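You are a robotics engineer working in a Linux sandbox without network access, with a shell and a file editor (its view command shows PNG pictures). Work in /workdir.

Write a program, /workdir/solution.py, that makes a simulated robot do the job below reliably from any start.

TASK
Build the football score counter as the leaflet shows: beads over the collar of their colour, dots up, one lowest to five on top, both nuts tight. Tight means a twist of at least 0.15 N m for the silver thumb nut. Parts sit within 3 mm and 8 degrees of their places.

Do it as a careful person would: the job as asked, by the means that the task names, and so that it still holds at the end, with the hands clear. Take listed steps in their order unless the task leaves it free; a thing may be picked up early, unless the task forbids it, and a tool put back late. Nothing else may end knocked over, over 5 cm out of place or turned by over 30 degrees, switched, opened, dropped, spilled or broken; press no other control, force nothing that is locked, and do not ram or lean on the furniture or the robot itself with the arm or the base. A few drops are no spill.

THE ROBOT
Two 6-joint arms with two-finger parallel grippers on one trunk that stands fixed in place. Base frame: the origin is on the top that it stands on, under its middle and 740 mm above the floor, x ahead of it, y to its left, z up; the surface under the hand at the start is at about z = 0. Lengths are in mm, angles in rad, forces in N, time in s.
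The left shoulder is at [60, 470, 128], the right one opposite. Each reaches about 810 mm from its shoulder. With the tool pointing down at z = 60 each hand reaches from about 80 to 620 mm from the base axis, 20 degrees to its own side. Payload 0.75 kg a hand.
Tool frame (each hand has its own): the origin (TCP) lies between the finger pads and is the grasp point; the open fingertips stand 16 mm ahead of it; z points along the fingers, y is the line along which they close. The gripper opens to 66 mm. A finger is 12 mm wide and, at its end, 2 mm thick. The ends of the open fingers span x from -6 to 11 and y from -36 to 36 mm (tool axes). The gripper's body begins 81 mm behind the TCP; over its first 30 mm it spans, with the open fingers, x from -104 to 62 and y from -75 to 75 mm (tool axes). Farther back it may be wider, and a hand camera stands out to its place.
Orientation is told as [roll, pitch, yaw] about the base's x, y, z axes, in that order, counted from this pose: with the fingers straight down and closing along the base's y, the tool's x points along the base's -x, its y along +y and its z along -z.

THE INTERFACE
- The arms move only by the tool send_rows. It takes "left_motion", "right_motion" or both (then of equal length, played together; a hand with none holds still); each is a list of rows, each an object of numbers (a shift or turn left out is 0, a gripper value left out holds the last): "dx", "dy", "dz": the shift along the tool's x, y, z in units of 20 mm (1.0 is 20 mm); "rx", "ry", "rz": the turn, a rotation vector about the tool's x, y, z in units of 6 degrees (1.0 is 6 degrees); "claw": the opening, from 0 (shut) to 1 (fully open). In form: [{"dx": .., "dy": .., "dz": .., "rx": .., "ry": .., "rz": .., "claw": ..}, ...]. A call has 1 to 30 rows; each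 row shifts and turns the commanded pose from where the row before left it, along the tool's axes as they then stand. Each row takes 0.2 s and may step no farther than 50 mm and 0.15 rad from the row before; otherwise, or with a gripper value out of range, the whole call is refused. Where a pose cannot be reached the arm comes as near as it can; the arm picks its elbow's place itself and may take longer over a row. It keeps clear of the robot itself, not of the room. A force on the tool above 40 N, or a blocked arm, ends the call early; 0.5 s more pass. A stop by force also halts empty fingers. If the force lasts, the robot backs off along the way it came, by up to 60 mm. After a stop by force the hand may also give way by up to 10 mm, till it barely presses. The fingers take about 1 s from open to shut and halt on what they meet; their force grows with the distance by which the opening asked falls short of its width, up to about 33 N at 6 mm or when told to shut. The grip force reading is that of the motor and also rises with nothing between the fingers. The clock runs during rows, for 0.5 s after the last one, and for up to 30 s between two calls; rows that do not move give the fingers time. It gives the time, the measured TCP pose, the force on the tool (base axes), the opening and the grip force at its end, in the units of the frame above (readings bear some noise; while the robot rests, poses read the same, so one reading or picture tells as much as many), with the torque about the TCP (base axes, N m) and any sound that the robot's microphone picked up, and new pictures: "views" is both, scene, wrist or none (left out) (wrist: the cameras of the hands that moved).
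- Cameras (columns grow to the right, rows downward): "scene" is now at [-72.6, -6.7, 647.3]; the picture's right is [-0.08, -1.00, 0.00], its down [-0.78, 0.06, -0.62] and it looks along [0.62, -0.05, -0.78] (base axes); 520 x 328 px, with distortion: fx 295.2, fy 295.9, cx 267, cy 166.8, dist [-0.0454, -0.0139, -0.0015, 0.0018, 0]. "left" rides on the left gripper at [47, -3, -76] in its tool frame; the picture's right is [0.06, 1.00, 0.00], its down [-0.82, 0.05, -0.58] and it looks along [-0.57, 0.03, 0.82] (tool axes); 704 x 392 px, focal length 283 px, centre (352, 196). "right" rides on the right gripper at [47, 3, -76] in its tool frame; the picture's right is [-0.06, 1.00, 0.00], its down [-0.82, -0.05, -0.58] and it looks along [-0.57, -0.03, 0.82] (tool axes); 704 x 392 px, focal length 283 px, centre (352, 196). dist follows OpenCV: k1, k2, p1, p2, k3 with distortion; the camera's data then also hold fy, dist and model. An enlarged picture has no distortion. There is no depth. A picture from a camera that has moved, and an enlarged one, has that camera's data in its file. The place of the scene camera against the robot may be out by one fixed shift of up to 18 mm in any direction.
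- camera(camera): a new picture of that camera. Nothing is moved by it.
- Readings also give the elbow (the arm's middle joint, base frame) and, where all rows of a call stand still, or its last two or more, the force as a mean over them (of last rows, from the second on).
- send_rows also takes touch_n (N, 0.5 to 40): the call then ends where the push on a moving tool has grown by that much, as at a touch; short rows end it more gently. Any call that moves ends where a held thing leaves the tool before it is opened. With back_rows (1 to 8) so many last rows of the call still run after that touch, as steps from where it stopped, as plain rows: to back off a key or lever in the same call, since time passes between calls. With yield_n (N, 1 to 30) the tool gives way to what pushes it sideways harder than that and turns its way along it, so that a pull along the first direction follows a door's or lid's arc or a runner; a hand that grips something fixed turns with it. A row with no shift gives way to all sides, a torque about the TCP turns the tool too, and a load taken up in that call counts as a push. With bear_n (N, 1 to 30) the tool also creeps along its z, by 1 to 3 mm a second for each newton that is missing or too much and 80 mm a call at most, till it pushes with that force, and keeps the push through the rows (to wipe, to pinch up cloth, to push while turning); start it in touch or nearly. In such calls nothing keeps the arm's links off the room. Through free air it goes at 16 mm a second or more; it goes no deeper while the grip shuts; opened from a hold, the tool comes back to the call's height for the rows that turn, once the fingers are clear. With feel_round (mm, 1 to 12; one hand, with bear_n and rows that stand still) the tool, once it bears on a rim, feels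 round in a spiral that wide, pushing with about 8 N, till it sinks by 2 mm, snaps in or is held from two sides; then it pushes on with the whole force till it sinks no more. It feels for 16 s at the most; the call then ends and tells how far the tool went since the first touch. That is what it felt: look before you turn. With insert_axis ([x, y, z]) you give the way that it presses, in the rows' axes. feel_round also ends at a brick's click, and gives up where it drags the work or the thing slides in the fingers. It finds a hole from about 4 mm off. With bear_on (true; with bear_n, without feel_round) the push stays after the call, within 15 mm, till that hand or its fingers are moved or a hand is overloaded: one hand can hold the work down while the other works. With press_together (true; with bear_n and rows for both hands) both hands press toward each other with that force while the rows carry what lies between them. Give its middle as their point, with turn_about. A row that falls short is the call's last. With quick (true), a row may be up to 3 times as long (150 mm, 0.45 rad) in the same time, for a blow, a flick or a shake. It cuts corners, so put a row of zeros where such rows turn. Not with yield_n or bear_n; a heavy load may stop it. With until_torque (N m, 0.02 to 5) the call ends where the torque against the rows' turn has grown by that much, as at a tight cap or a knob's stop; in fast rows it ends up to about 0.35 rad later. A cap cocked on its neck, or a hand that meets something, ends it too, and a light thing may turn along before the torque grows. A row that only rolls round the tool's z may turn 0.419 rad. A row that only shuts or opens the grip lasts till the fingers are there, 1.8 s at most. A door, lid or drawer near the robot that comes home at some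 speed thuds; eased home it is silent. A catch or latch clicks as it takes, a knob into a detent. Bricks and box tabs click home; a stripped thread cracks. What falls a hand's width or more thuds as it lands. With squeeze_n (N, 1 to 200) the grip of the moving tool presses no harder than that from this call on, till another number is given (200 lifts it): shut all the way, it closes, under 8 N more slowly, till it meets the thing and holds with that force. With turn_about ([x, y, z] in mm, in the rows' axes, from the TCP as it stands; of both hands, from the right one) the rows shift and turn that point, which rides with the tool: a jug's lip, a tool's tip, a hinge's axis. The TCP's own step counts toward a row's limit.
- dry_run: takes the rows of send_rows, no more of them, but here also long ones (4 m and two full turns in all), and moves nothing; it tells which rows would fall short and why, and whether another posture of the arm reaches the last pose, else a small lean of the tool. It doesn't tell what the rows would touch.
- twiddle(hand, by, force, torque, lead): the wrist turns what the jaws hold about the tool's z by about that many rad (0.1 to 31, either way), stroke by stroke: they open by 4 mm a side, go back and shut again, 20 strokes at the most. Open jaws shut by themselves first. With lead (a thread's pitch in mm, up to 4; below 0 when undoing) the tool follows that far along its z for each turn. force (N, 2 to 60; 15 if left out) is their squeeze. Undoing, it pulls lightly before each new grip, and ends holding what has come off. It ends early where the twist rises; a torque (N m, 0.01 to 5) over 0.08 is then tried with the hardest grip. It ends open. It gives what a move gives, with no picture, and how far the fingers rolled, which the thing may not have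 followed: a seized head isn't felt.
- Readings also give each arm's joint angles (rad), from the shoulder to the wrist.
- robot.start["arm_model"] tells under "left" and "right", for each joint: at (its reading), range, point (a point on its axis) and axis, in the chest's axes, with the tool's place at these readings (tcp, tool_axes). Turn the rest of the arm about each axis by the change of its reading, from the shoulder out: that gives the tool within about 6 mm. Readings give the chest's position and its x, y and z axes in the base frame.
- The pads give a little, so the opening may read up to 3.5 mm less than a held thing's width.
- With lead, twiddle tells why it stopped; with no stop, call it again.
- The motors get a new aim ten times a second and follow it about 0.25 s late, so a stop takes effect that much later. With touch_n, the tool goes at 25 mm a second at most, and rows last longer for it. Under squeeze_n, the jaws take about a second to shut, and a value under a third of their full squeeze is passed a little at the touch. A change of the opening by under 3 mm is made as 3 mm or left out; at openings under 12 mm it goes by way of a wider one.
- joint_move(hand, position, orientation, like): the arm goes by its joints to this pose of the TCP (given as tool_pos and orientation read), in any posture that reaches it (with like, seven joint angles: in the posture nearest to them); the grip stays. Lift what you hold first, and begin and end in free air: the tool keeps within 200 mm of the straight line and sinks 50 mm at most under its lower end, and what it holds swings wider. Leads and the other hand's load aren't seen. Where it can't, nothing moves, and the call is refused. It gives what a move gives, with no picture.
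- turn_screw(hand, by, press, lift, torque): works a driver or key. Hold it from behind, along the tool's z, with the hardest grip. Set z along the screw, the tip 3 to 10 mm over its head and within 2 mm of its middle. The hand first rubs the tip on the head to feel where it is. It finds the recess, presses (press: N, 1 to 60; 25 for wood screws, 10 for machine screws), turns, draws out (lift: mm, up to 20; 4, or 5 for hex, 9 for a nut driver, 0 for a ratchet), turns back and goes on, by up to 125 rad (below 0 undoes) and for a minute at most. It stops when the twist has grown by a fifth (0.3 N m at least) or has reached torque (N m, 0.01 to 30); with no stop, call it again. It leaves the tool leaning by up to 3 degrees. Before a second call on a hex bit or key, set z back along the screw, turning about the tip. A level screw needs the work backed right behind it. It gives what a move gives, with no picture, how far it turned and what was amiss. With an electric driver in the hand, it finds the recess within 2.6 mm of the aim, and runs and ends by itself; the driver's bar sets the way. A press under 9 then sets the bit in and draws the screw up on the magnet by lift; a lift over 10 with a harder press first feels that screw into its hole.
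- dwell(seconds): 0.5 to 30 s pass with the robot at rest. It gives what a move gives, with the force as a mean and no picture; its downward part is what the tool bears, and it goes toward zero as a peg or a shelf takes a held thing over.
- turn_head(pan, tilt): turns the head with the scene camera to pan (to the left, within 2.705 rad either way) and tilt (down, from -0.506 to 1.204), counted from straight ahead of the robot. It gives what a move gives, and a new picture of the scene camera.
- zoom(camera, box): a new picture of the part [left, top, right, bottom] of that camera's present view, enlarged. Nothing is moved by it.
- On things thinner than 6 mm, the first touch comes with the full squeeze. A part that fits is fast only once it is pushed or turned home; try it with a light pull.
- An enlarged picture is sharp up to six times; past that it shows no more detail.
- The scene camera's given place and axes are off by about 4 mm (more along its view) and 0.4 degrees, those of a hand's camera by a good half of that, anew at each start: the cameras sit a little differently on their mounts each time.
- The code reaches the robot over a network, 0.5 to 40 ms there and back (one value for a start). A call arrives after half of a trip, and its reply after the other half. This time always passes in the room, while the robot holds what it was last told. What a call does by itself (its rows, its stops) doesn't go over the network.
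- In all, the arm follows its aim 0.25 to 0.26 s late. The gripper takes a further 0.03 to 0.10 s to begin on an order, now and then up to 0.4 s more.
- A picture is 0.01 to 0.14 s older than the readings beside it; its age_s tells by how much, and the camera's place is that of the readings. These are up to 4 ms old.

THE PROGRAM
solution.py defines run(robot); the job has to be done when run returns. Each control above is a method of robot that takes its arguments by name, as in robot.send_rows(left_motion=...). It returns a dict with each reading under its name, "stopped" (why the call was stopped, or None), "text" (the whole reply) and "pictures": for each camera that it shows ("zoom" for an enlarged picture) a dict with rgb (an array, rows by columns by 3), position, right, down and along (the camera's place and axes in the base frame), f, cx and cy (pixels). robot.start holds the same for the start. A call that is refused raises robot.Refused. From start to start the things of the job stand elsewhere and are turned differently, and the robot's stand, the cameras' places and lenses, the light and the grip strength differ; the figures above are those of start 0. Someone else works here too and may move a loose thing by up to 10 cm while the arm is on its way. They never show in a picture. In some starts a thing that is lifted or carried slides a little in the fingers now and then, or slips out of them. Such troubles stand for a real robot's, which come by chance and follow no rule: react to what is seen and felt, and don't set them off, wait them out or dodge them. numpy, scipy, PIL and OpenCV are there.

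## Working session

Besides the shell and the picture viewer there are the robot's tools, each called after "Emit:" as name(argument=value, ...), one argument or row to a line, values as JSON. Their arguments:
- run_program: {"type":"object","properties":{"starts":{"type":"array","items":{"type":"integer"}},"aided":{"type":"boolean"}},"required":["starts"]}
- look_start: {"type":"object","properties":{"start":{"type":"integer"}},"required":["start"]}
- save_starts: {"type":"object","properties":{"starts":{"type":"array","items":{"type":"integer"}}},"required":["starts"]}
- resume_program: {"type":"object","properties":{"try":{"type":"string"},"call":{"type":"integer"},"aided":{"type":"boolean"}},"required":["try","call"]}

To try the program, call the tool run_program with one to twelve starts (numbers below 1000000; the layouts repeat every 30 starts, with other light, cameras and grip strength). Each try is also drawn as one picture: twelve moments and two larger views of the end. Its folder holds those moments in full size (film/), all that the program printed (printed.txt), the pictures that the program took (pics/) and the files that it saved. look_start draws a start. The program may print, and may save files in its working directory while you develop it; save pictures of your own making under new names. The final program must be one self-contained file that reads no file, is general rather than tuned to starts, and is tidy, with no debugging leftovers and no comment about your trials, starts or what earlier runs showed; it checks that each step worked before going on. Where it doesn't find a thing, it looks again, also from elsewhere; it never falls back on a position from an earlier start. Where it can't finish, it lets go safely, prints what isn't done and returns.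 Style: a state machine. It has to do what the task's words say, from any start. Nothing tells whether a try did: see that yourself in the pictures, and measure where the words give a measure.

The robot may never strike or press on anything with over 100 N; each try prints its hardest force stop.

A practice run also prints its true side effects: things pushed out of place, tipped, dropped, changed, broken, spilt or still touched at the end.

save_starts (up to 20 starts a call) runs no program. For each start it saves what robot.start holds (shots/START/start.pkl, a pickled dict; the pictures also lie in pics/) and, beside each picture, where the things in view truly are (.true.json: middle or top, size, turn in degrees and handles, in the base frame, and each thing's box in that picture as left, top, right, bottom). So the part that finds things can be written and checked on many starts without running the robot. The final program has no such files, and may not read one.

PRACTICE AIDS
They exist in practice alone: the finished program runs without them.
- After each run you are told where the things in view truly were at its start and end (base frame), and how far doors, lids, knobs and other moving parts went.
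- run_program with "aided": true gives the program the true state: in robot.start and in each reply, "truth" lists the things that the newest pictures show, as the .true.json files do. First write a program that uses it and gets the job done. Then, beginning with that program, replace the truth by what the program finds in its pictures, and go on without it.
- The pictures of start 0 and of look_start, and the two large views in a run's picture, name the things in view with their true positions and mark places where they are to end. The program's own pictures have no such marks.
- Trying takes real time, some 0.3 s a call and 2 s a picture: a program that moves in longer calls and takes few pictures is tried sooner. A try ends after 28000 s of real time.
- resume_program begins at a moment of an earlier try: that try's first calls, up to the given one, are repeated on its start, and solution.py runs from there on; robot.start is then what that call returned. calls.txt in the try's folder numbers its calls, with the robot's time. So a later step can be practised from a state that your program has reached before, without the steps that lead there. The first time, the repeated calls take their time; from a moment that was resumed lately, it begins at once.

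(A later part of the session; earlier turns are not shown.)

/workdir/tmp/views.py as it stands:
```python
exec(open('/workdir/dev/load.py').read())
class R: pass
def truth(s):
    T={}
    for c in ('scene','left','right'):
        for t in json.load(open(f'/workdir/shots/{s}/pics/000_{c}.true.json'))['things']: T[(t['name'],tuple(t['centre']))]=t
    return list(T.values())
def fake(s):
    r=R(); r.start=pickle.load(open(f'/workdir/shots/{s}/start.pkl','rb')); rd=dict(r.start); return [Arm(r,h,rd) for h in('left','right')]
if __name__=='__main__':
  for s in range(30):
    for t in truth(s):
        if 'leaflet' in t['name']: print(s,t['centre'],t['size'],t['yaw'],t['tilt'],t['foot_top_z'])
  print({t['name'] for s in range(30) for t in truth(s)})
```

```bash
cd /workdir && cat src/h_survey.py src/j_skills.py
```

```text
# ---------------------------------------------------------------- surveying the table

CELL, BOARD_TOP = 1.5, 8.0
TABLE = np.dstack(np.meshgrid(np.arange(690, -30, -CELL), np.arange(660, -660, -CELL), [BOARD_TOP], indexing="ij"))
SLAT_HALF, SLAT_PLACES = np.array([20.0, 4.0, 4.0]), [(66, -40, 8), (66, 40, 8)]
LEAFLET_LEAN, LEAFLET_LENGTH = 27 * RAD, 300.0


def disc(radius):
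    size = 2 * round(radius / CELL) + 1
    return cv2.getStructuringElement(cv2.MORPH_ELLIPSE, (size, size))


def opened(mask, radius):
    return cv2.morphologyEx(mask.astype(np.uint8), cv2.MORPH_OPEN, disc(radius)) > 0


def share_round(mask, radius):
    """For each cell, the share of a disc round it that the mask fills."""
    kernel = disc(radius).astype(np.float32)
    return cv2.filter2D(mask.astype(np.float32), -1, kernel / kernel.sum())


def depth_in(mask):
    """For each cell, how far (mm) it lies within the mask."""
    return cv2.distanceTransform(mask.astype(np.uint8), cv2.DIST_L2, 5) * CELL


def at_points(cells, points):
    """The values of the cells under these points of the table."""
    index = np.rint((TABLE[0, 0, :2] - points[..., :2]) / CELL).astype(int).clip(0, np.array(cells.shape) - 1)
    return cells[index[..., 0], index[..., 1]]


def patches(mask, least):
    """The points of each patch of a mask that covers at least so many square mm, the largest first."""
    _, labels, stats, _ = cv2.connectedComponentsWithStats(mask.astype(np.uint8))
    return [TABLE[labels == k] for k in np.argsort(-stats[:, 4]) if k and stats[k, 4] * CELL ** 2 >= least]


def large(mask, least):
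    """The patches of a mask that cover at least so many square mm."""
    _, labels, stats, _ = cv2.connectedComponentsWithStats(mask.astype(np.uint8))
    return mask & (stats[labels, 4] * CELL ** 2 >= least)


def rectangle(points):
    """The frame of the smallest rectangle round level points, with x along its longer side, and its half sides."""
    middle, size, turn = cv2.minAreaRect(points[:, :2].astype(np.float32))
    return standing(*middle, turn * RAD + np.pi / 2 * (size[0] < size[1])), np.sort(size)[::-1] / 2


def peaks(score, least, apart, most):
    """The points of the table at which a score is highest, so many mm from one another."""
    score, found = score.copy(), []
    while score.max() >= least and len(found) < most:
        row, column = np.unravel_index(score.argmax(), score.shape)
        found.append(TABLE[row, column])
        cv2.circle(score, (int(column), int(row)), round(apart / CELL), 0, -1)
    return found


class Clutter(Block):
    """Whatever lies on the cells of a mask, up to a height."""

    def __init__(self, mask, height):
        super().__init__(pose(None, [300, 0, height / 2]), [400, 700, height / 2])
        self.height, self.aside = height, depth_in(~mask).clip(max=999) - depth_in(mask)

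    def distance(self, points):
        return outside(np.stack([at_points(self.aside, points), points[:, 2] - self.height], 1))


class TopView(Picture):
    """The table as if seen from straight above, made of pictures from one place and sorted by colour."""

    def __init__(self, pictures):
        rgb, self.seen = np.zeros(TABLE.shape, np.uint8), np.zeros(TABLE.shape[:2], bool)
        for picture in pictures:
            pixels = picture.project(TABLE)
            shown = picture.shows(pixels, 1)
            rgb[shown] = picture.sample(pixels, picture.rgb)[shown]
            self.seen |= shown
        eye = pictures[0].eye
        cy, cx = (TABLE[0, 0] - eye)[:2] / CELL + 0.5
        super().__init__({"rgb": rgb, "f": (eye[2] - BOARD_TOP) / CELL, "cx": cx, "cy": cy, "position": eye,
                          "right": -Y_AXIS, "down": -X_AXIS, "along": -UP})
        r, g, b = np.moveaxis(np.log(cv2.GaussianBlur(rgb.astype(np.float32), (0, 0), 0.8) + 8), -1, 0)
        tones = np.dstack([r - g, b - g, g])
        shown = tones[self.seen]
        greenness = -shown[:, 0] - shown[:, 1]
        green = np.median(shown[greenness >= np.percentile(greenness, 85)], 0)
        green = np.median(shown[np.linalg.norm((shown - green)[:, :2], axis=1) < 0.1], 0)
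        red, blue, light = np.moveaxis(tones - green, -1, 0)
        self.foreign = self.seen & (blue + 0.25 * red > 0.06)
        self.colours = {"red": self.seen & (red > 0.6), "blue": self.seen & (blue - 0.5 * red > 0.35)}
        self.coloured = self.colours["red"] | self.colours["blue"]
        self.dark = self.foreign & ~self.coloured & (light < -0.33)
        self.wood = self.seen & ~self.foreign & ~self.coloured & (red > 0.17)
        self.cloth = self.seen & ~self.foreign & (red < 0.12)
        self.table = self.hull(TABLE[opened(self.cloth | self.wood, 12)][::7], 6)

    def holds(self, mask, points):
        """Whether the mask lies where these points of the room are seen."""
        return self.sample(self.project(points), mask.astype(np.uint8))

    def foot_guess(self, stacks):
        """The pose at which the foot's colours match best, or None."""
        solid = self.dark | self.coloured
        likely = (share_round(solid, 40) > 0.5) & (share_round(self.dark, 60) > 0.1)
        for mask in self.colours.values():
            likely &= share_round(mask, 60) > 0.015
        places = TABLE[::2, ::2][likely[::2, ::2]] * [1, 1, 0]
        rim = box_points(np.r_[-FOOT_HALF, -9], np.r_[FOOT_HALF, 9], 20)
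        rim = rim[rim[:, 2] == 9] * [1, 1, 0]
        marks = [(solid, rim * 0.9 + UP * FOOT_HEIGHT), (~self.dark, rim[np.any(np.abs(rim[:, :2]) == FOOT_HALF, 1)] * 1.25)]
        for colour, count in stacks.items():
            pile = [(PILE_BASE + k * BEAD_HEIGHT) * UP + 9 * out for k in range(1, count + 1) for out in around(3)]
            marks.append((self.colours[colour], RODS[colour] + np.array([*(17 * around(12) + UP * COLLAR_TOP), *pile])))
        yaws = np.arange(0, 360, 5) * RAD
        scores = [sum(self.holds(mask, places[:, None] + points @ spin(2, yaw).T).mean(1) for mask, points in marks)
                  for yaw in (yaws if len(places) else ())]
        if not scores or np.max(scores) < 2.6:
            return None
        turn, place = np.unravel_index(np.argmax(scores), np.shape(scores))
        return standing(*places[place, :2], yaws[turn])

    def boards(self):
        """The boards, and the two slats that one of them carries if they are in sight."""
        frames = [rectangle(points) for points in patches(opened(self.wood, 9), 12000) if abs(points[:, 1].mean()) < 520]
        blocks = [box_between(frame, np.r_[-half, 0], np.r_[half, BOARD_TOP]) for frame, half in frames]
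        edges = Edges()
        for place, side in itertools.product(SLAT_PLACES, (-1, 1)):
            middle = place + side * SLAT_HALF[1] * Y_AXIS + 4 * UP
            edges.line(middle - 16 * X_AXIS, middle + 16 * X_AXIS, side * Y_AXIS, 8, ANY, "slat")
        ends = [frame @ pose(spin(2, side * np.pi / 2)) for frame, _ in frames for side in (-1, 1)]
        self.hidden = depth_in(self.wood) < 3
        scores = score_poses(self, edges.done(), ends, 2) if ends else [0]
        if np.max(scores) > 0.25:
            blocks += [Block(ends[np.argmax(scores)] @ pose(None, place), SLAT_HALF + [2, 2, 4]) for place in SLAT_PLACES]
        return blocks

    def leaflet(self):
        """The leaflet, which leans back from the line where it stands, as a list of one block or none."""
        for points in patches(opened(self.foreign & (TABLE[..., 0] > 300) & (np.abs(TABLE[..., 1]) < 480), 20), 8000):
            y = np.unique(points[:, 1])
            x = np.array([points[points[:, 1] == value, 0].min() for value in y])
            lines = [np.polyfit(y[k:k + 100], x[k:k + 100], 1) for k in range(0, len(y) - 100, 10)]
            on = max((np.abs(np.polyval(line, y) - x) < 3 for line in lines), key=np.sum, default=y < y)
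            if on.sum() * CELL > 250:
                line, middle = np.polyfit(y[on], x[on], 1), (y[on].min() + y[on].max()) / 2
                frame = standing(np.polyval(line, middle), middle, -np.arctan(line[0])) @ pose(spin(1, LEAFLET_LEAN))
                half = np.ptp(y[on]) / 2 + 15
                return [box_between(frame, (-3, -half, 0), (12, half, LEAFLET_LENGTH))]
        return []

    def guesses(self, kind, free):
        """Poses at which a part of this kind may lie, going by the cells that `free` marks."""
        plain = self.foreign & ~self.coloured & free
        if kind == "bar":
            frames = [rectangle(points) for mask in (self.dark, plain) for points in patches(opened(mask & free, 9), 1500)]
            return [pose(frame[:3, :3], self.at_height(self.project(frame[:3, 3] + UP * BOARD_TOP), 14))
                    for frame, half in frames if 30 < half[0] < 85 and half[1] < 40]
        if kind == "nut":
            inner, outer = share_round(plain, 12), share_round(self.foreign & ~self.coloured, 24)
            score = (inner - 0.3 * share_round(self.dark & free, 12)) / share_round(free, 12).clip(0.6) - (4 * outer - inner) / 3
        else:
            score = share_round(self.colours[kind] & free, 15) / share_round(free, 15).clip(0.6)
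        return [pose(None, self.at_height(self.project(point), 14))
                for point in peaks(cv2.GaussianBlur(score, (0, 0), 2), 0.4, 27, 9)]


class Head:
    """The scene camera, turned to the table. `shift` is how far it is found to be from its given place."""

    def __init__(self, robot):
        self.robot, self.shift, self.pan, self.shot = robot, np.zeros(3), None, None

    def turn(self, pan):
        if pan != self.pan:
            self.robot.turn_head(pan=pan, tilt=1.0)
        self.pan = pan

    def placed(self, shot):
        picture = Picture(shot)
        picture.pose = shifted(picture.pose, self.shift)
        return picture

    def zoom(self, box):
        return self.placed(self.robot.zoom(camera="scene", box=[float(v) for v in box])["pictures"]["zoom"])

    def look(self, at, span):
        return self.zoom(zoom_box(self.shot, apply(inv(shot_pose(self.shot)), at - self.shift), span))

    def top_view(self):
        self.shot = self.robot.camera(camera="scene")["pictures"]["scene"]
        whole = self.placed(self.shot)
        corners = [whole.size * (left, top) for top in (0.27, 0.58) for left in (0.06, 0.335, 0.61)]
        return TopView([whole] + [self.zoom(np.r_[corner, corner + whole.size / 3]) for corner in corners])

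# ---------------------------------------------------------------- looks and moves that the job is made of

SEATED_BAR, SEATED_NUT = BAR_TOP - BAR_HALF[2] + 0.6, BAR_TOP + NUT_HEIGHT / 2 + 0.6
TIGHT = 0.32    # the twist that is read, of which the wrist's friction takes a little


def park(room, arm):
    """Takes an arm aside, out of the scene camera's view of the table."""
    goal = arm.linkage.posture(pose(TOOL_DOWN, [280, 430 * np.sign(arm.linkage.shoulder[1]), 250]))
    if np.abs(goal - arm.posture).max() > 0.08:
        travel(arm, goal, room.blocks(arm))


def rise(room, arm, height=ROD_TOP + 30):
    """Lifts the hand straight up, as far toward this height as it is free to go."""
    tools = moved(np.tile(arm.tool, (12, 1, 1)), np.linspace(0, height - arm.tool[2, 3], 12)[:, None] * UP)
    postures = arm.linkage.posture(tools)
    free = clearance(arm, postures, room.things(arm), pitch=16)
    count = np.logical_and.accumulate(arm.linkage.allows(postures, 0.05) & (free >= min(free[0] - 1, 15))).sum()
    if count and tools[count - 1, 2, 3] > arm.tool[2, 3] + 20:
        arm.glide(tools[count - 1], 130)


def search(room, view, look, wanted, passed, heaps):
    """The wanted part as a view and enlarged pictures show it, else a bead whose dots do not show, else None."""
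    guesses = view.guesses(wanted.kind, room.open_to(view, wanted.kind, heaps))
    stuck = [] if wanted.kind == "nut" else [seat(room, wanted, wanted.kind, SHOULDER + 8)]
    likely = []
    for guess in guesses + stuck:
        if sum(norm((guess[:3, 3] - place)[:2]) < 15 for place in passed) > 1:
            continue
        part, on_table = Part(wanted.kind, guess), guess[2, 3] < SHOULDER
        picture = look(guess[:3, 3], 60 if part.round else 150)
        picture.hidden |= picture.behind(room.uprights() * bool(on_table), 1)
        quality = part.locate(picture, guess, 16, {"nut": np.pi, "bar": 0.6}.get(part.kind, 1.6))
        log("  seen", part.kind, part.dots, part.centre, "tilt", part.tilt / RAD, "q", quality)  # DEV
        if quality > 0.5 and part.dots in (0, wanted.dots):
            if on_table:
                room.rest(part, picture.eye)
            if part.dots or (quality > 0.6 and not wanted.dots):
                return part
            likely.append((quality, part))
    return max(likely, key=lambda found: found[0], default=(0, None))[1]


def straightened(part):
    """Sets a round part upright where it seems to lean so little that it must lie flat."""
    if part.round and part.tilt < 9 * RAD:
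        part.pose = pose(swing(part.pose[:3, 2], UP) @ part.pose[:3, :3], part.centre)


def look_closely(arm, part, reach):
    """Finds a part near the hand anew. Tells whether it is there."""
    guess, dots = part.pose, part.dots
    picture = arm.look(part.centre, 45 + 2 * reach) if part.round else arm.look()
    quality = part.locate(picture, guess, reach, 0.45)
    log("  close", part, "by", part.centre - guess[:3, 3], "tilt", part.tilt / RAD, "turned", angle(part.pose[:3, 2], guess[:3, 2]) / RAD, "q", quality)  # DEV
    if quality < GOOD_FIT:
        part.pose, part.dots = guess, dots
    return quality >= GOOD_FIT


def regauge(arm):
    """Measures how the part sits in the fingers."""
    part, before = arm.part, arm.hold
    part.pose = arm.tool @ before
    if not (arm.holds(part) and (look_closely(arm, part, 7) or look_closely(arm, part, 18))):
        raise Trouble(f"{part} is not in the fingers as it should be")
    arm.hold = inv(arm.tool) @ part.pose
    if part.kind == "nut" and angle(arm.hold[:3, 2], before[:3, 2]) < 3.5 * RAD:
        arm.hold[:3, :3] = before[:3, :3]
    log("  hold", arm.hold[:3, 3], "axis", arm.hold[:3, 2] / RAD, "open", arm.opening, "force", arm.read("grasp_force"))  # DEV


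def sight_foot(room, arm, picture, colours):
    """Corrects the foot's place by a picture of the hand's camera, so that the ends of these rods come out right."""
    fit = fit_foot(picture, room.foot_shape, room.foot, [4, 4, 1, 0.004, 0.004, 0.04])
    tip = np.mean([RODS[colour] for colour in colours], 0) + ROD_TOP * UP
    log("  foot by", apply(fit.pose, tip) - apply(room.foot, tip), gap(room.foot, fit.pose)[5] / RAD, np.array([fit.found(g) for g in ("tip", "rod", "box", "collar")]).T.ravel())  # DEV
    if fit.found("tip")[0] < 0.3 or fit.quality() < 0.4:
        return False
    level = standing(0, 0, yaw_of(fit.pose))
    room.foot = shifted(level, (apply(fit.pose, tip) - apply(level, tip)) * [1, 1, 0])
    return True


def next_bead_shows(room, picture, foot, colour):
    """Whether a rod carries one bead more than is known; None where that bead would not stand out."""
    seen = copy.copy(room)
    seen.foot = foot
    bead = post(seen.rod(colour), BEAD_RADIUS - 1.5, seen.pile(colour), seen.pile(colour) + BEAD_HEIGHT - 1)
    nearest = min(RODS, key=lambda c: norm(seen.rod(c) - picture.eye))
    blocks = [block for block in seen.uprights() if nearest != colour or block.half[0] == ROD_RADIUS
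              or norm((block.pose[:3, 3] - seen.rod(colour))[:2]) < 1]
    shown = colour_mask(picture, colour)[picture.behind([bead]) & ~picture.behind(blocks, 1.0)]
    log("  rim", colour, room.stacks[colour] + 1, len(shown), shown.mean() if len(shown) else None)  # DEV
    return bool(shown.mean() > 0.25) if len(shown) > 15 else None


def seat_error(head, part, where):
    """How far above its seat `where` the scene camera sees a part; infinite if it is not on the rods."""
    picture = head.look(where[:3, 3], 60 if part.round else 150)
    quality = part.locate(picture, where, 9, 0.3)
    (_, height), *_ = np.linalg.lstsq(np.c_[part.centre - picture.eye, -UP], where[:3, 3] - picture.eye, rcond=None)
    aside = norm(np.cross(unit(part.centre - picture.eye), where[:3, 3] + height * UP - picture.eye))
    log("  seat", part, "height", height, "aside", aside, "tilt", part.tilt / RAD, "q", quality)  # DEV
    return height if quality > 0.42 and aside < 4 and part.tilt < (12 if part.round else 4) * RAD else np.inf


def underside(arm):
    return (arm.tool @ arm.hold)[2, 3] - arm.part.half[2]


def grip_nut(room, arm, colour, nut, angle_wanted, squeeze):
    """Lets go of a nut that is on its rod, rolls to this angle of the wrist, and takes it anew."""
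    arm.synced = False
    arm.let_go(42)
    arm.roll(angle_wanted - arm.posture[5], 0.4)
    if not look_closely(arm, nut, 6) or norm((nut.centre - room.rod(colour))[:2]) > 12:
        raise Trouble("the nut is not on its rod")
    room.foot = shifted(room.foot, (nut.centre - room.rod(colour)) * [1, 1, 0])
    nut.pose = pose(None, nut.centre)
    goal = nearest_turn(round_about(nut.pose, plain_hold(nut), 360), arm.tool)
    miss = gap(arm.tool, goal)
    if norm(miss[:2]) > 1.3 or abs(miss[2]) > 2.5 or norm(miss[3:]) > 1.5 * RAD:
        arm.settle(goal, DEPTH * UP, 1.0, 2.0, 3)
        arm.synced = False
    arm.grip(0, squeeze)
    log("  nut z", nut.centre[2], "miss", miss[:3], gap(arm.tool, goal)[:3], "open", arm.opening, "J6", arm.posture[5])  # DEV
    if not arm.holds(nut):
        raise Trouble("the fingers have missed the nut")


def nearest_turn(tools, to):
    return tools[np.argmax((tools[:, :3, :3] * to[:3, :3]).sum((1, 2)))]


def twist_home(arm, press):
    """Bears down on a nut, which keeps the foot from turning along, and turns it bit by bit. Tells the twist."""
    arm.send(arm.linkage.posture([moved(arm.aim, -share * press * UP) for share in (0.25, 0.5, 0.75, 1)]))
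    twists = [0.0, 0.0]
    for _ in range(22):
        arm.roll(0.04, 0.02)
        twists.append(float(arm.read("torque")[2]))
        if min(twists[-2:]) > TIGHT - 0.03 or twists[-1] > TIGHT + 0.08:
            break
    log("  twists", np.array(twists[2:]), "F", arm.read("wrist_force"))  # DEV
    return float(np.convolve(twists, [0.5, 0.5]).max())
```

```bash
cd /workdir && cat tmp/sum.sh; tmp/sum.sh 029 | cut -c1-220
```

```text
#!/bin/bash
# usage: sum.sh NNN : short digest of the logs of a batch
for r in /workdir/runs/$1_*; do echo "== $(basename $r) $(tail -1 $r/printed.txt | cut -c1-60)"; grep -h "TROUBLE\|REPLY\|  shift\|  lay" $r/log.txt | grep -v "REPLY.*stopped in row" | sed 's/stopped in row [0-9]* ([a-z]* hand): //; s/; the commanded.*//; s/  */ /g; s/\.[0-9][0-9]*//g' | cut -c1-140 | head -${2:-14}; done
== 029_start100 Not done (the end bar is not to be seen): the end bar, a tig
TROUBLE 477 CHOOSE_GRASP the end bar the end bar cannot be taken where it lies
TROUBLE 480 CHOOSE_GRASP the end bar the end bar cannot be taken where it lies
TROUBLE 506 CHOOSE_GRASP the end bar the end bar cannot be taken where it lies
TROUBLE 532 CHOOSE_GRASP the end bar the end bar cannot be taken where it lies
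TROUBLE 558 CHOOSE_GRASP the end bar the end bar cannot be taken where it lies
TROUBLE 569 CHOOSE_GRASP the end bar the end bar cannot be taken where it lies
TROUBLE 594 CHOOSE_GRASP the end bar the end bar cannot be taken where it lies
TROUBLE 620 CHOOSE_GRASP the end bar the end bar cannot be taken where it lies
TROUBLE 632 CHOOSE_GRASP the end bar the end bar cannot be taken where it lies
TROUBLE 658 CHOOSE_GRASP the end bar the end bar cannot be taken where it lies
TROUBLE 684 CHOOSE_GRASP the end bar the end bar cannot be taken where it lies
TROUBLE 710 CHOOSE_GRASP the end bar the end bar cannot be taken where it lies
TROUBLE 735 FIND_PART the end bar the end bar is not to be seen
== 029_start101 The score counter is built and both nuts are tight.
TROUBLE 284 PICK the blue bead 3 the blue bead 3 is not where it was seen
 lay a thumb nut [230 245 28] tilt 3 tool 0 21
== 029_start102 Not done (there is no place for the end bar): the end bar, a
TROUBLE 654 LAY_DOWN the end bar there is no place for the end bar
TROUBLE 660 LAY_DOWN the end bar there is no place for the end bar
TROUBLE 662 LAY_DOWN the end bar there is no place for the end bar
TROUBLE 663 LAY_DOWN the end bar there is no place for the end bar
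TROUBLE 664 LAY_DOWN the end bar there is no place for the end bar
TROUBLE 665 LAY_DOWN the end bar there is no place for the end bar
TROUBLE 667 LAY_DOWN the end bar there is no place for the end bar
== 029_start103 The score counter is built and both nuts are tight.
 lay a thumb nut [ 241 -153 30] tilt 0 tool 0 80
 lay a thumb nut [267 218 30] tilt 0 tool 24 18
== 029_start109 The score counter is built and both nuts are tight.
 shift [90 24] [78 5 0] left red [175 37 97] lean 40 6
TROUBLE 168 THREAD the blue bead 1 the blue bead 1 does not go down
 lay a thumb nut [337 4 23] tilt 8 tool 8 44
TROUBLE 763 PICK a thumb nut the left arm finds no free way
== 029_start110 The score counter is built and both nuts are tight.
 shift [-51 4] [-42 -5 0] left blue [368 30 97] lean 40 4
TROUBLE 314 PICK the blue bead 3 the blue bead 3 is not where it was seen
TROUBLE 431 THREAD the blue bead 4 the blue bead 4 does not go down
== 029_start111 The score counter is built and both nuts are tight.
 shift [-28 -28] [-29 -20 -0] left red [388 -36 97] lean 40 4
 lay the end bar [173 15 24] tilt 4 tool 16 26
 lay a thumb nut [241 15 21 ] tilt 0 tool 0 24
 lay a thumb nut [ 326 -248 27] tilt 0 tool 0 18
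== 029_start113 Not done (a thumb nut cannot be taken where it lies): a tigh
 shift [ 56 -15] [55 -9 -0] left blue [224 50 97] lean 40 5
 lay a thumb nut [124 32 20] tilt 94 tool 56 239
 lay a thumb nut [219 245 33] tilt 1 tool 32 20
TROUBLE 829 CHOOSE_GRASP a thumb nut a thumb nut cannot be taken where it lies
TROUBLE 876 FIND_PART a thumb nut a thumb nut is not to be seen
 lay a thumb nut [ 276 -136 28] tilt 87 tool 56 152
TROUBLE 948 PICK a thumb nut a thumb nut is not where it was seen
TROUBLE 976 PICK a thumb nut a thumb nut is not where it was seen
TROUBLE 985 CHOOSE_GRASP a thumb nut a thumb nut cannot be taken where it lies
TROUBLE 1000 CHOOSE_GRASP a thumb nut a thumb nut cannot be taken where it lies
TROUBLE 1013 CHOOSE_GRASP a thumb nut a thumb nut cannot be taken where it lies
TROUBLE 1028 CHOOSE_GRASP a thumb nut a thumb nut cannot be taken where it lies
TROUBLE 1043 CHOOSE_GRASP a thumb nut a thumb nut cannot be taken where it lies
TROUBLE 1057 CHOOSE_GRASP a thumb nut a thumb nut cannot be taken where it lies
== 029_start96 The score counter is built and both nuts are tight.
 lay a thumb nut [211 254 36] tilt 0 tool 24 20
REPLY 746 left None thud
TROUBLE 746 RUN_DOWN a thumb nut the nut is not on its rod
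TROUBLE 750 RECOVER a thumb nut the left hand was stopped: it fell short
 lay a thumb nut [ 274 -150 27] tilt 87 tool 56 160
 lay a thumb nut [249 -44 19] tilt 23 tool 48 55
TROUBLE 850 PICK a thumb nut the left arm finds no free way
 lay a thumb nut [208 254 28] tilt 0 tool 0 22
== 029_start97 The score counter is built and both nuts are tight.
REPLY 108 left None thud
 lay a thumb nut [320 199 33] tilt 0 tool 24 25
 lay a thumb nut [291 124 28] tilt 0 tool 0 25
 lay a thumb nut [ 330 -256 29] tilt 0 tool 0 18
== 029_start98 The score counter is built and both nuts are tight.
 shift [ -9 -13] [ -4 -11 -0] right red [281 -0 97] lean 40 5
 lay a thumb nut [291 175 26] tilt 0 tool 48 22
== 029_start99 The score counter is built and both nuts are tight.
 shift [-52 -24] [-34 -17. 0] left blue [343 3 97] lean 40 5
TROUBLE 154 PICK the blue bead 1 the blue bead 1 is not where it was seen
 lay the red bead 1 [181 97 21] tilt 0 tool 48 15
 lay a thumb nut [205 -66 22 ] tilt 8 tool 8 44
TROUBLE 651 LAY_DOWN a thumb nut the left arm finds no free way
 lay a thumb nut [205 -66 22 ] tilt 8 tool 8 69
TROUBLE 662 LAY_DOWN a thumb nut the left arm finds no free way
 lay a thumb nut [176 96 22] tilt 7 tool 8 79
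 lay a thumb nut [ 319 -246 29 ] tilt 0 tool 24 18
```

```bash
cd /workdir && grep -n "CHOOSE_GRASP\|seen bar\|TROUBLE" runs/029_start100/log.txt | sed -n 8,40p | cut -c1-200; ls runs/029_start100 runs/029_start100/pics | head -20; cat dev/load.py; cat tmp/t4.py; cat tmp/t1.py
```

```text
184:359 CHOOSE_GRASP
208:402 CHOOSE_GRASP
231:439 CHOOSE_GRASP
254:  seen bar 0 [238.68 230.39  20.19] tilt 8.78 q 0.76
255:477 CHOOSE_GRASP
256:TROUBLE 477 CHOOSE_GRASP the end bar the end bar cannot be taken where it lies
261:  seen bar 0 [238.76 230.5   20.03] tilt 8.70 q 0.76
262:480 CHOOSE_GRASP
263:TROUBLE 480 CHOOSE_GRASP the end bar the end bar cannot be taken where it lies
268:  seen bar 0 [300.22 337.79  15.79] tilt 8.60 q 0.20
269:  seen bar 0 [240.48 -29.03 176.05] tilt 13.71 q 0.28
270:  seen bar 0 [239.28 -42.76 167.13] tilt 38.55 q 0.31
271:  seen bar 0 [251.55 -30.21 183.05] tilt 10.85 q 0.19
272:  seen bar 0 [ 250.58 -212.1    16.38] tilt 41.92 q 0.15
273:  seen bar 0 [230.61 -34.37 179.  ] tilt 0.00 q 0.00
274:  seen bar 0 [246.9  -37.13 174.4 ] tilt 27.54 q 0.44
275:  seen bar 0 [ 352.25 -414.28   11.9 ] tilt 26.89 q 0.36
276:  seen bar 0 [261.53 -29.85 186.12] tilt 24.67 q 0.22
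277:  seen bar 0 [346.14 398.84  20.01] tilt 25.33 q 0.19
278:  seen bar 0 [239.12 232.46  20.61] tilt 7.34 q 0.79
279:506 CHOOSE_GRASP
280:TROUBLE 506 CHOOSE_GRASP the end bar the end bar cannot be taken where it lies
285:  seen bar 0 [300.94 338.75  14.16] tilt 11.69 q 0.19
286:  seen bar 0 [239.31 -29.08 177.47] tilt 14.13 q 0.28
287:  seen bar 0 [238.77 -42.39 167.07] tilt 37.63 q 0.31
288:  seen bar 0 [ 208.29 -150.19    9.83] tilt 28.06 q 0.38
289:  seen bar 0 [239.11 -27.68 179.47] tilt 34.59 q 0.26
290:  seen bar 0 [ 248.84 -213.39   17.68] tilt 41.12 q 0.08
291:  seen bar 0 [230.62 -34.47 178.94] tilt 0.00 q 0.00
292:  seen bar 0 [246.1  -31.22 172.51] tilt 4.67 q 0.32
293:  seen bar 0 [ 362.55 -413.4    18.43] tilt 30.61 q 0.30
294:  seen bar 0 [260.18 -25.57 187.2 ] tilt 22.87 q 0.25
295:  seen bar 0 [346.78 398.93   9.23] tilt 24.67 q 0.21
runs/029_start100:
calls.txt
film
film.png
log.txt
pics
printed.txt
solution.py

runs/029_start100/pics:
000_left.json
000_left.png
000_right.json
000_right.png
000_scene.json
000_scene.png
006_scene.json
006_scene.png
007_scene.json
007_scene.png
import glob,json,pickle,os,sys,cv2,numpy as np
PIXEL_SHIFT=0.5
for _f in sorted(glob.glob('/workdir/src/*.py')): exec(compile(open(_f).read(),_f,'exec'))
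def shot(png):
    d=json.load(open(png[:-4]+'.json')); d={k:(np.array(v) if isinstance(v,list) else v) for k,v in d.items()}
    d['rgb']=cv2.imread(png)[:,:,::-1].copy(); return d
def draw(pic,fit,scale=1,im=None):
    if im is None: im=cv2.resize(pic.rgb[:,:,::-1].copy(),None,fx=scale,fy=scale,interpolation=cv2.INTER_CUBIC)
    px=pic.project(apply(fit.pose,fit.edges.points))
    for p,s in zip(px,fit.support):
        if abs(p).max()>5000: continue
        c=(128,128,128) if not np.isfinite(s) else (0,255,255) if s>.35 else (255,0,255)
        cv2.circle(im,tuple(np.rint(((p+.5)*scale-.5)*16).astype(int)),12,c,-1,cv2.LINE_AA,4)
    return im
def sheet(ims,cols,out='/workdir/tmp/m.png',scale=1):
    h=max(i.shape[0] for i in ims); w=max(i.shape[1] for i in ims); Ts=[]
    for i in ims:
        t=np.zeros((h,w,3),np.uint8); t[:i.shape[0],:i.shape[1]]=i; Ts.append(t)
    while len(Ts)%cols: Ts.append(Ts[0]*0)
    im=np.vstack([np.hstack(Ts[i:i+cols]) for i in range(0,len(Ts),cols)])
    if scale!=1: im=cv2.resize(im,None,fx=scale,fy=scale,interpolation=cv2.INTER_AREA)
    cv2.imwrite(out,im)
def label(im,t,y=14):
    cv2.putText(im,t,(3,y),0,0.45,(0,0,0),3); cv2.putText(im,t,(3,y),0,0.45,(255,255,255),1); return im
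np.set_printoptions(precision=2,suppress=True,linewidth=170)
def pics(run,t0=0,t1=1e9):
    """(time, kind, file) of the pictures that a run took between two times"""
    L=[l.split() for l in open('/workdir/runs/%s/calls.txt'%run)]
    L=[l for l in L if len(l)>3 and l[3] in('turn_head','camera','zoom')]
    F=sorted((f for f in glob.glob('/workdir/runs/%s/pics/*.png'%run) if '/000_' not in f),key=lambda f:int(os.path.basename(f).split('_')[0]))
    return [(float(l[1]),l[3],f) for l,f in zip(L,F) if t0<=float(l[1])<=t1]
def head_shift(run):
    import re
    l=[l for l in open('/workdir/runs/%s/log.txt'%run) if l.startswith('  off')][-1]
    return np.array(re.search(r'shift \[(.*?)\]',l).group(1).split(),float)
def tiles(run,t):
    """TopView of the first survey after time t"""
    P=pics(run,t); k=next(i for i,p in enumerate(P) if p[1]=='camera' and 'scene' in p[2])
    ps=[Picture(shot(p[2])) for p in P[k:k+7]]
    for p in ps: p.pose=shifted(p.pose,head_shift(run))
    return TopView(ps)
exec(open('/workdir/tmp/t1.py').read().split("\nif __name__=='__main__':\n  for s")[0])
room=room_of(23); room.foot=standing(234,59,-23*RAD); room.stacks=dict(red=5,blue=5); room.barred=True
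v=tiles('028_start23',530); room.part=Part('nut',pose(spin(0,np.pi),[100,-322,9.5])); room.take_in(v)
print([g[:2,3] for g in v.guesses('nut',room.open_to(v,'nut',0))])
for k in range(4):
    t0=time.time(); op=grasps(room,room.part,room.arms); g=direct_grasp(room,room.part,op); print('direct',g and g.arm.name)
    if g: break
    g=relay_grasp(room,room.part,op); print(g.arm.name,g.cost,g.hold[:3,2],g.arm.linkage.posture(g.tool),time.time()-t0)
    a=g.arm; a.part,a.hold,room.part=room.part,g.hold,None; l=best_laying(room,a); w=l.tool@l.hold; print(w[:3,3],l.cost,angle(w[:3,2],UP)/RAD,time.time()-t0)
    room.part=Part('nut',shifted(w,-1.5*UP)); a.part=None
exec(open('/workdir/tmp/views.py').read().split("if __name__")[0])
import time
def log(*a,**k): pass
def room_of(s):
    room=Room(fake(s)); room.clutter=[]
    for a in room.arms:
        q=a.linkage.posture(pose(TOOL_DOWN,[280,430*np.sign(a.linkage.shoulder[1]),250])); a.readings[a.name+'_tool_pos']=a.linkage.tool(q)[:3,3]; a.readings[a.name+'_orientation']=[0,0,0]
    for t in truth(s):
        n=t['name']; c=np.array(t['centre']); W=pose(spin(2,t.get('yaw',0)*RAD),c)
        if 'foot' in n and 'ball' not in n: room.foot=standing(c[0],c[1],t['yaw']*RAD)
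        elif 'leaflet' in n: room.leaflet=[Block(W@pose(spin(0,-27*RAD),[0,-96+67+18,-10]),[210,20,155])]
        elif 'board' in n: room.boards.append(Block(pose(W[:3,:3],[c[0],c[1],4]),[110,95,4]) if t['size'][0]>t['size'][1] else Block(pose(W[:3,:3],[c[0],c[1],4]),[95,110,4]))
        else: room.clutter.append(Block(pose(W[:3,:3],[c[0],c[1],21]),np.r_[np.array(t.get('size',[200,200]))[:2]/2+3,21]))
    return room
if __name__=='__main__':
  for s in range(30):
    room=room_of(s); o=overreach(room,room.foot); t0=time.time(); cf=can_finish(room); t1=time.time()
    if o>0 or not cf:
        p=best_shift(room)
        print(s,'over %.0f'%o,cf,len(room.boards),'foot',room.foot[:2,3],round(yaw_of(room.foot)/RAD),'t %.1f %.1f'%(t1-t0,time.time()-t1),p and (p.by[:2],gap(room.foot,dragged(room.foot,p.colour,p.by))[[0,1,5]],p.arm.name,p.colour,round(p.tool[2,3]),round(angle(p.tool[:3,2],-UP)/RAD),round(p.cost,1)))
```

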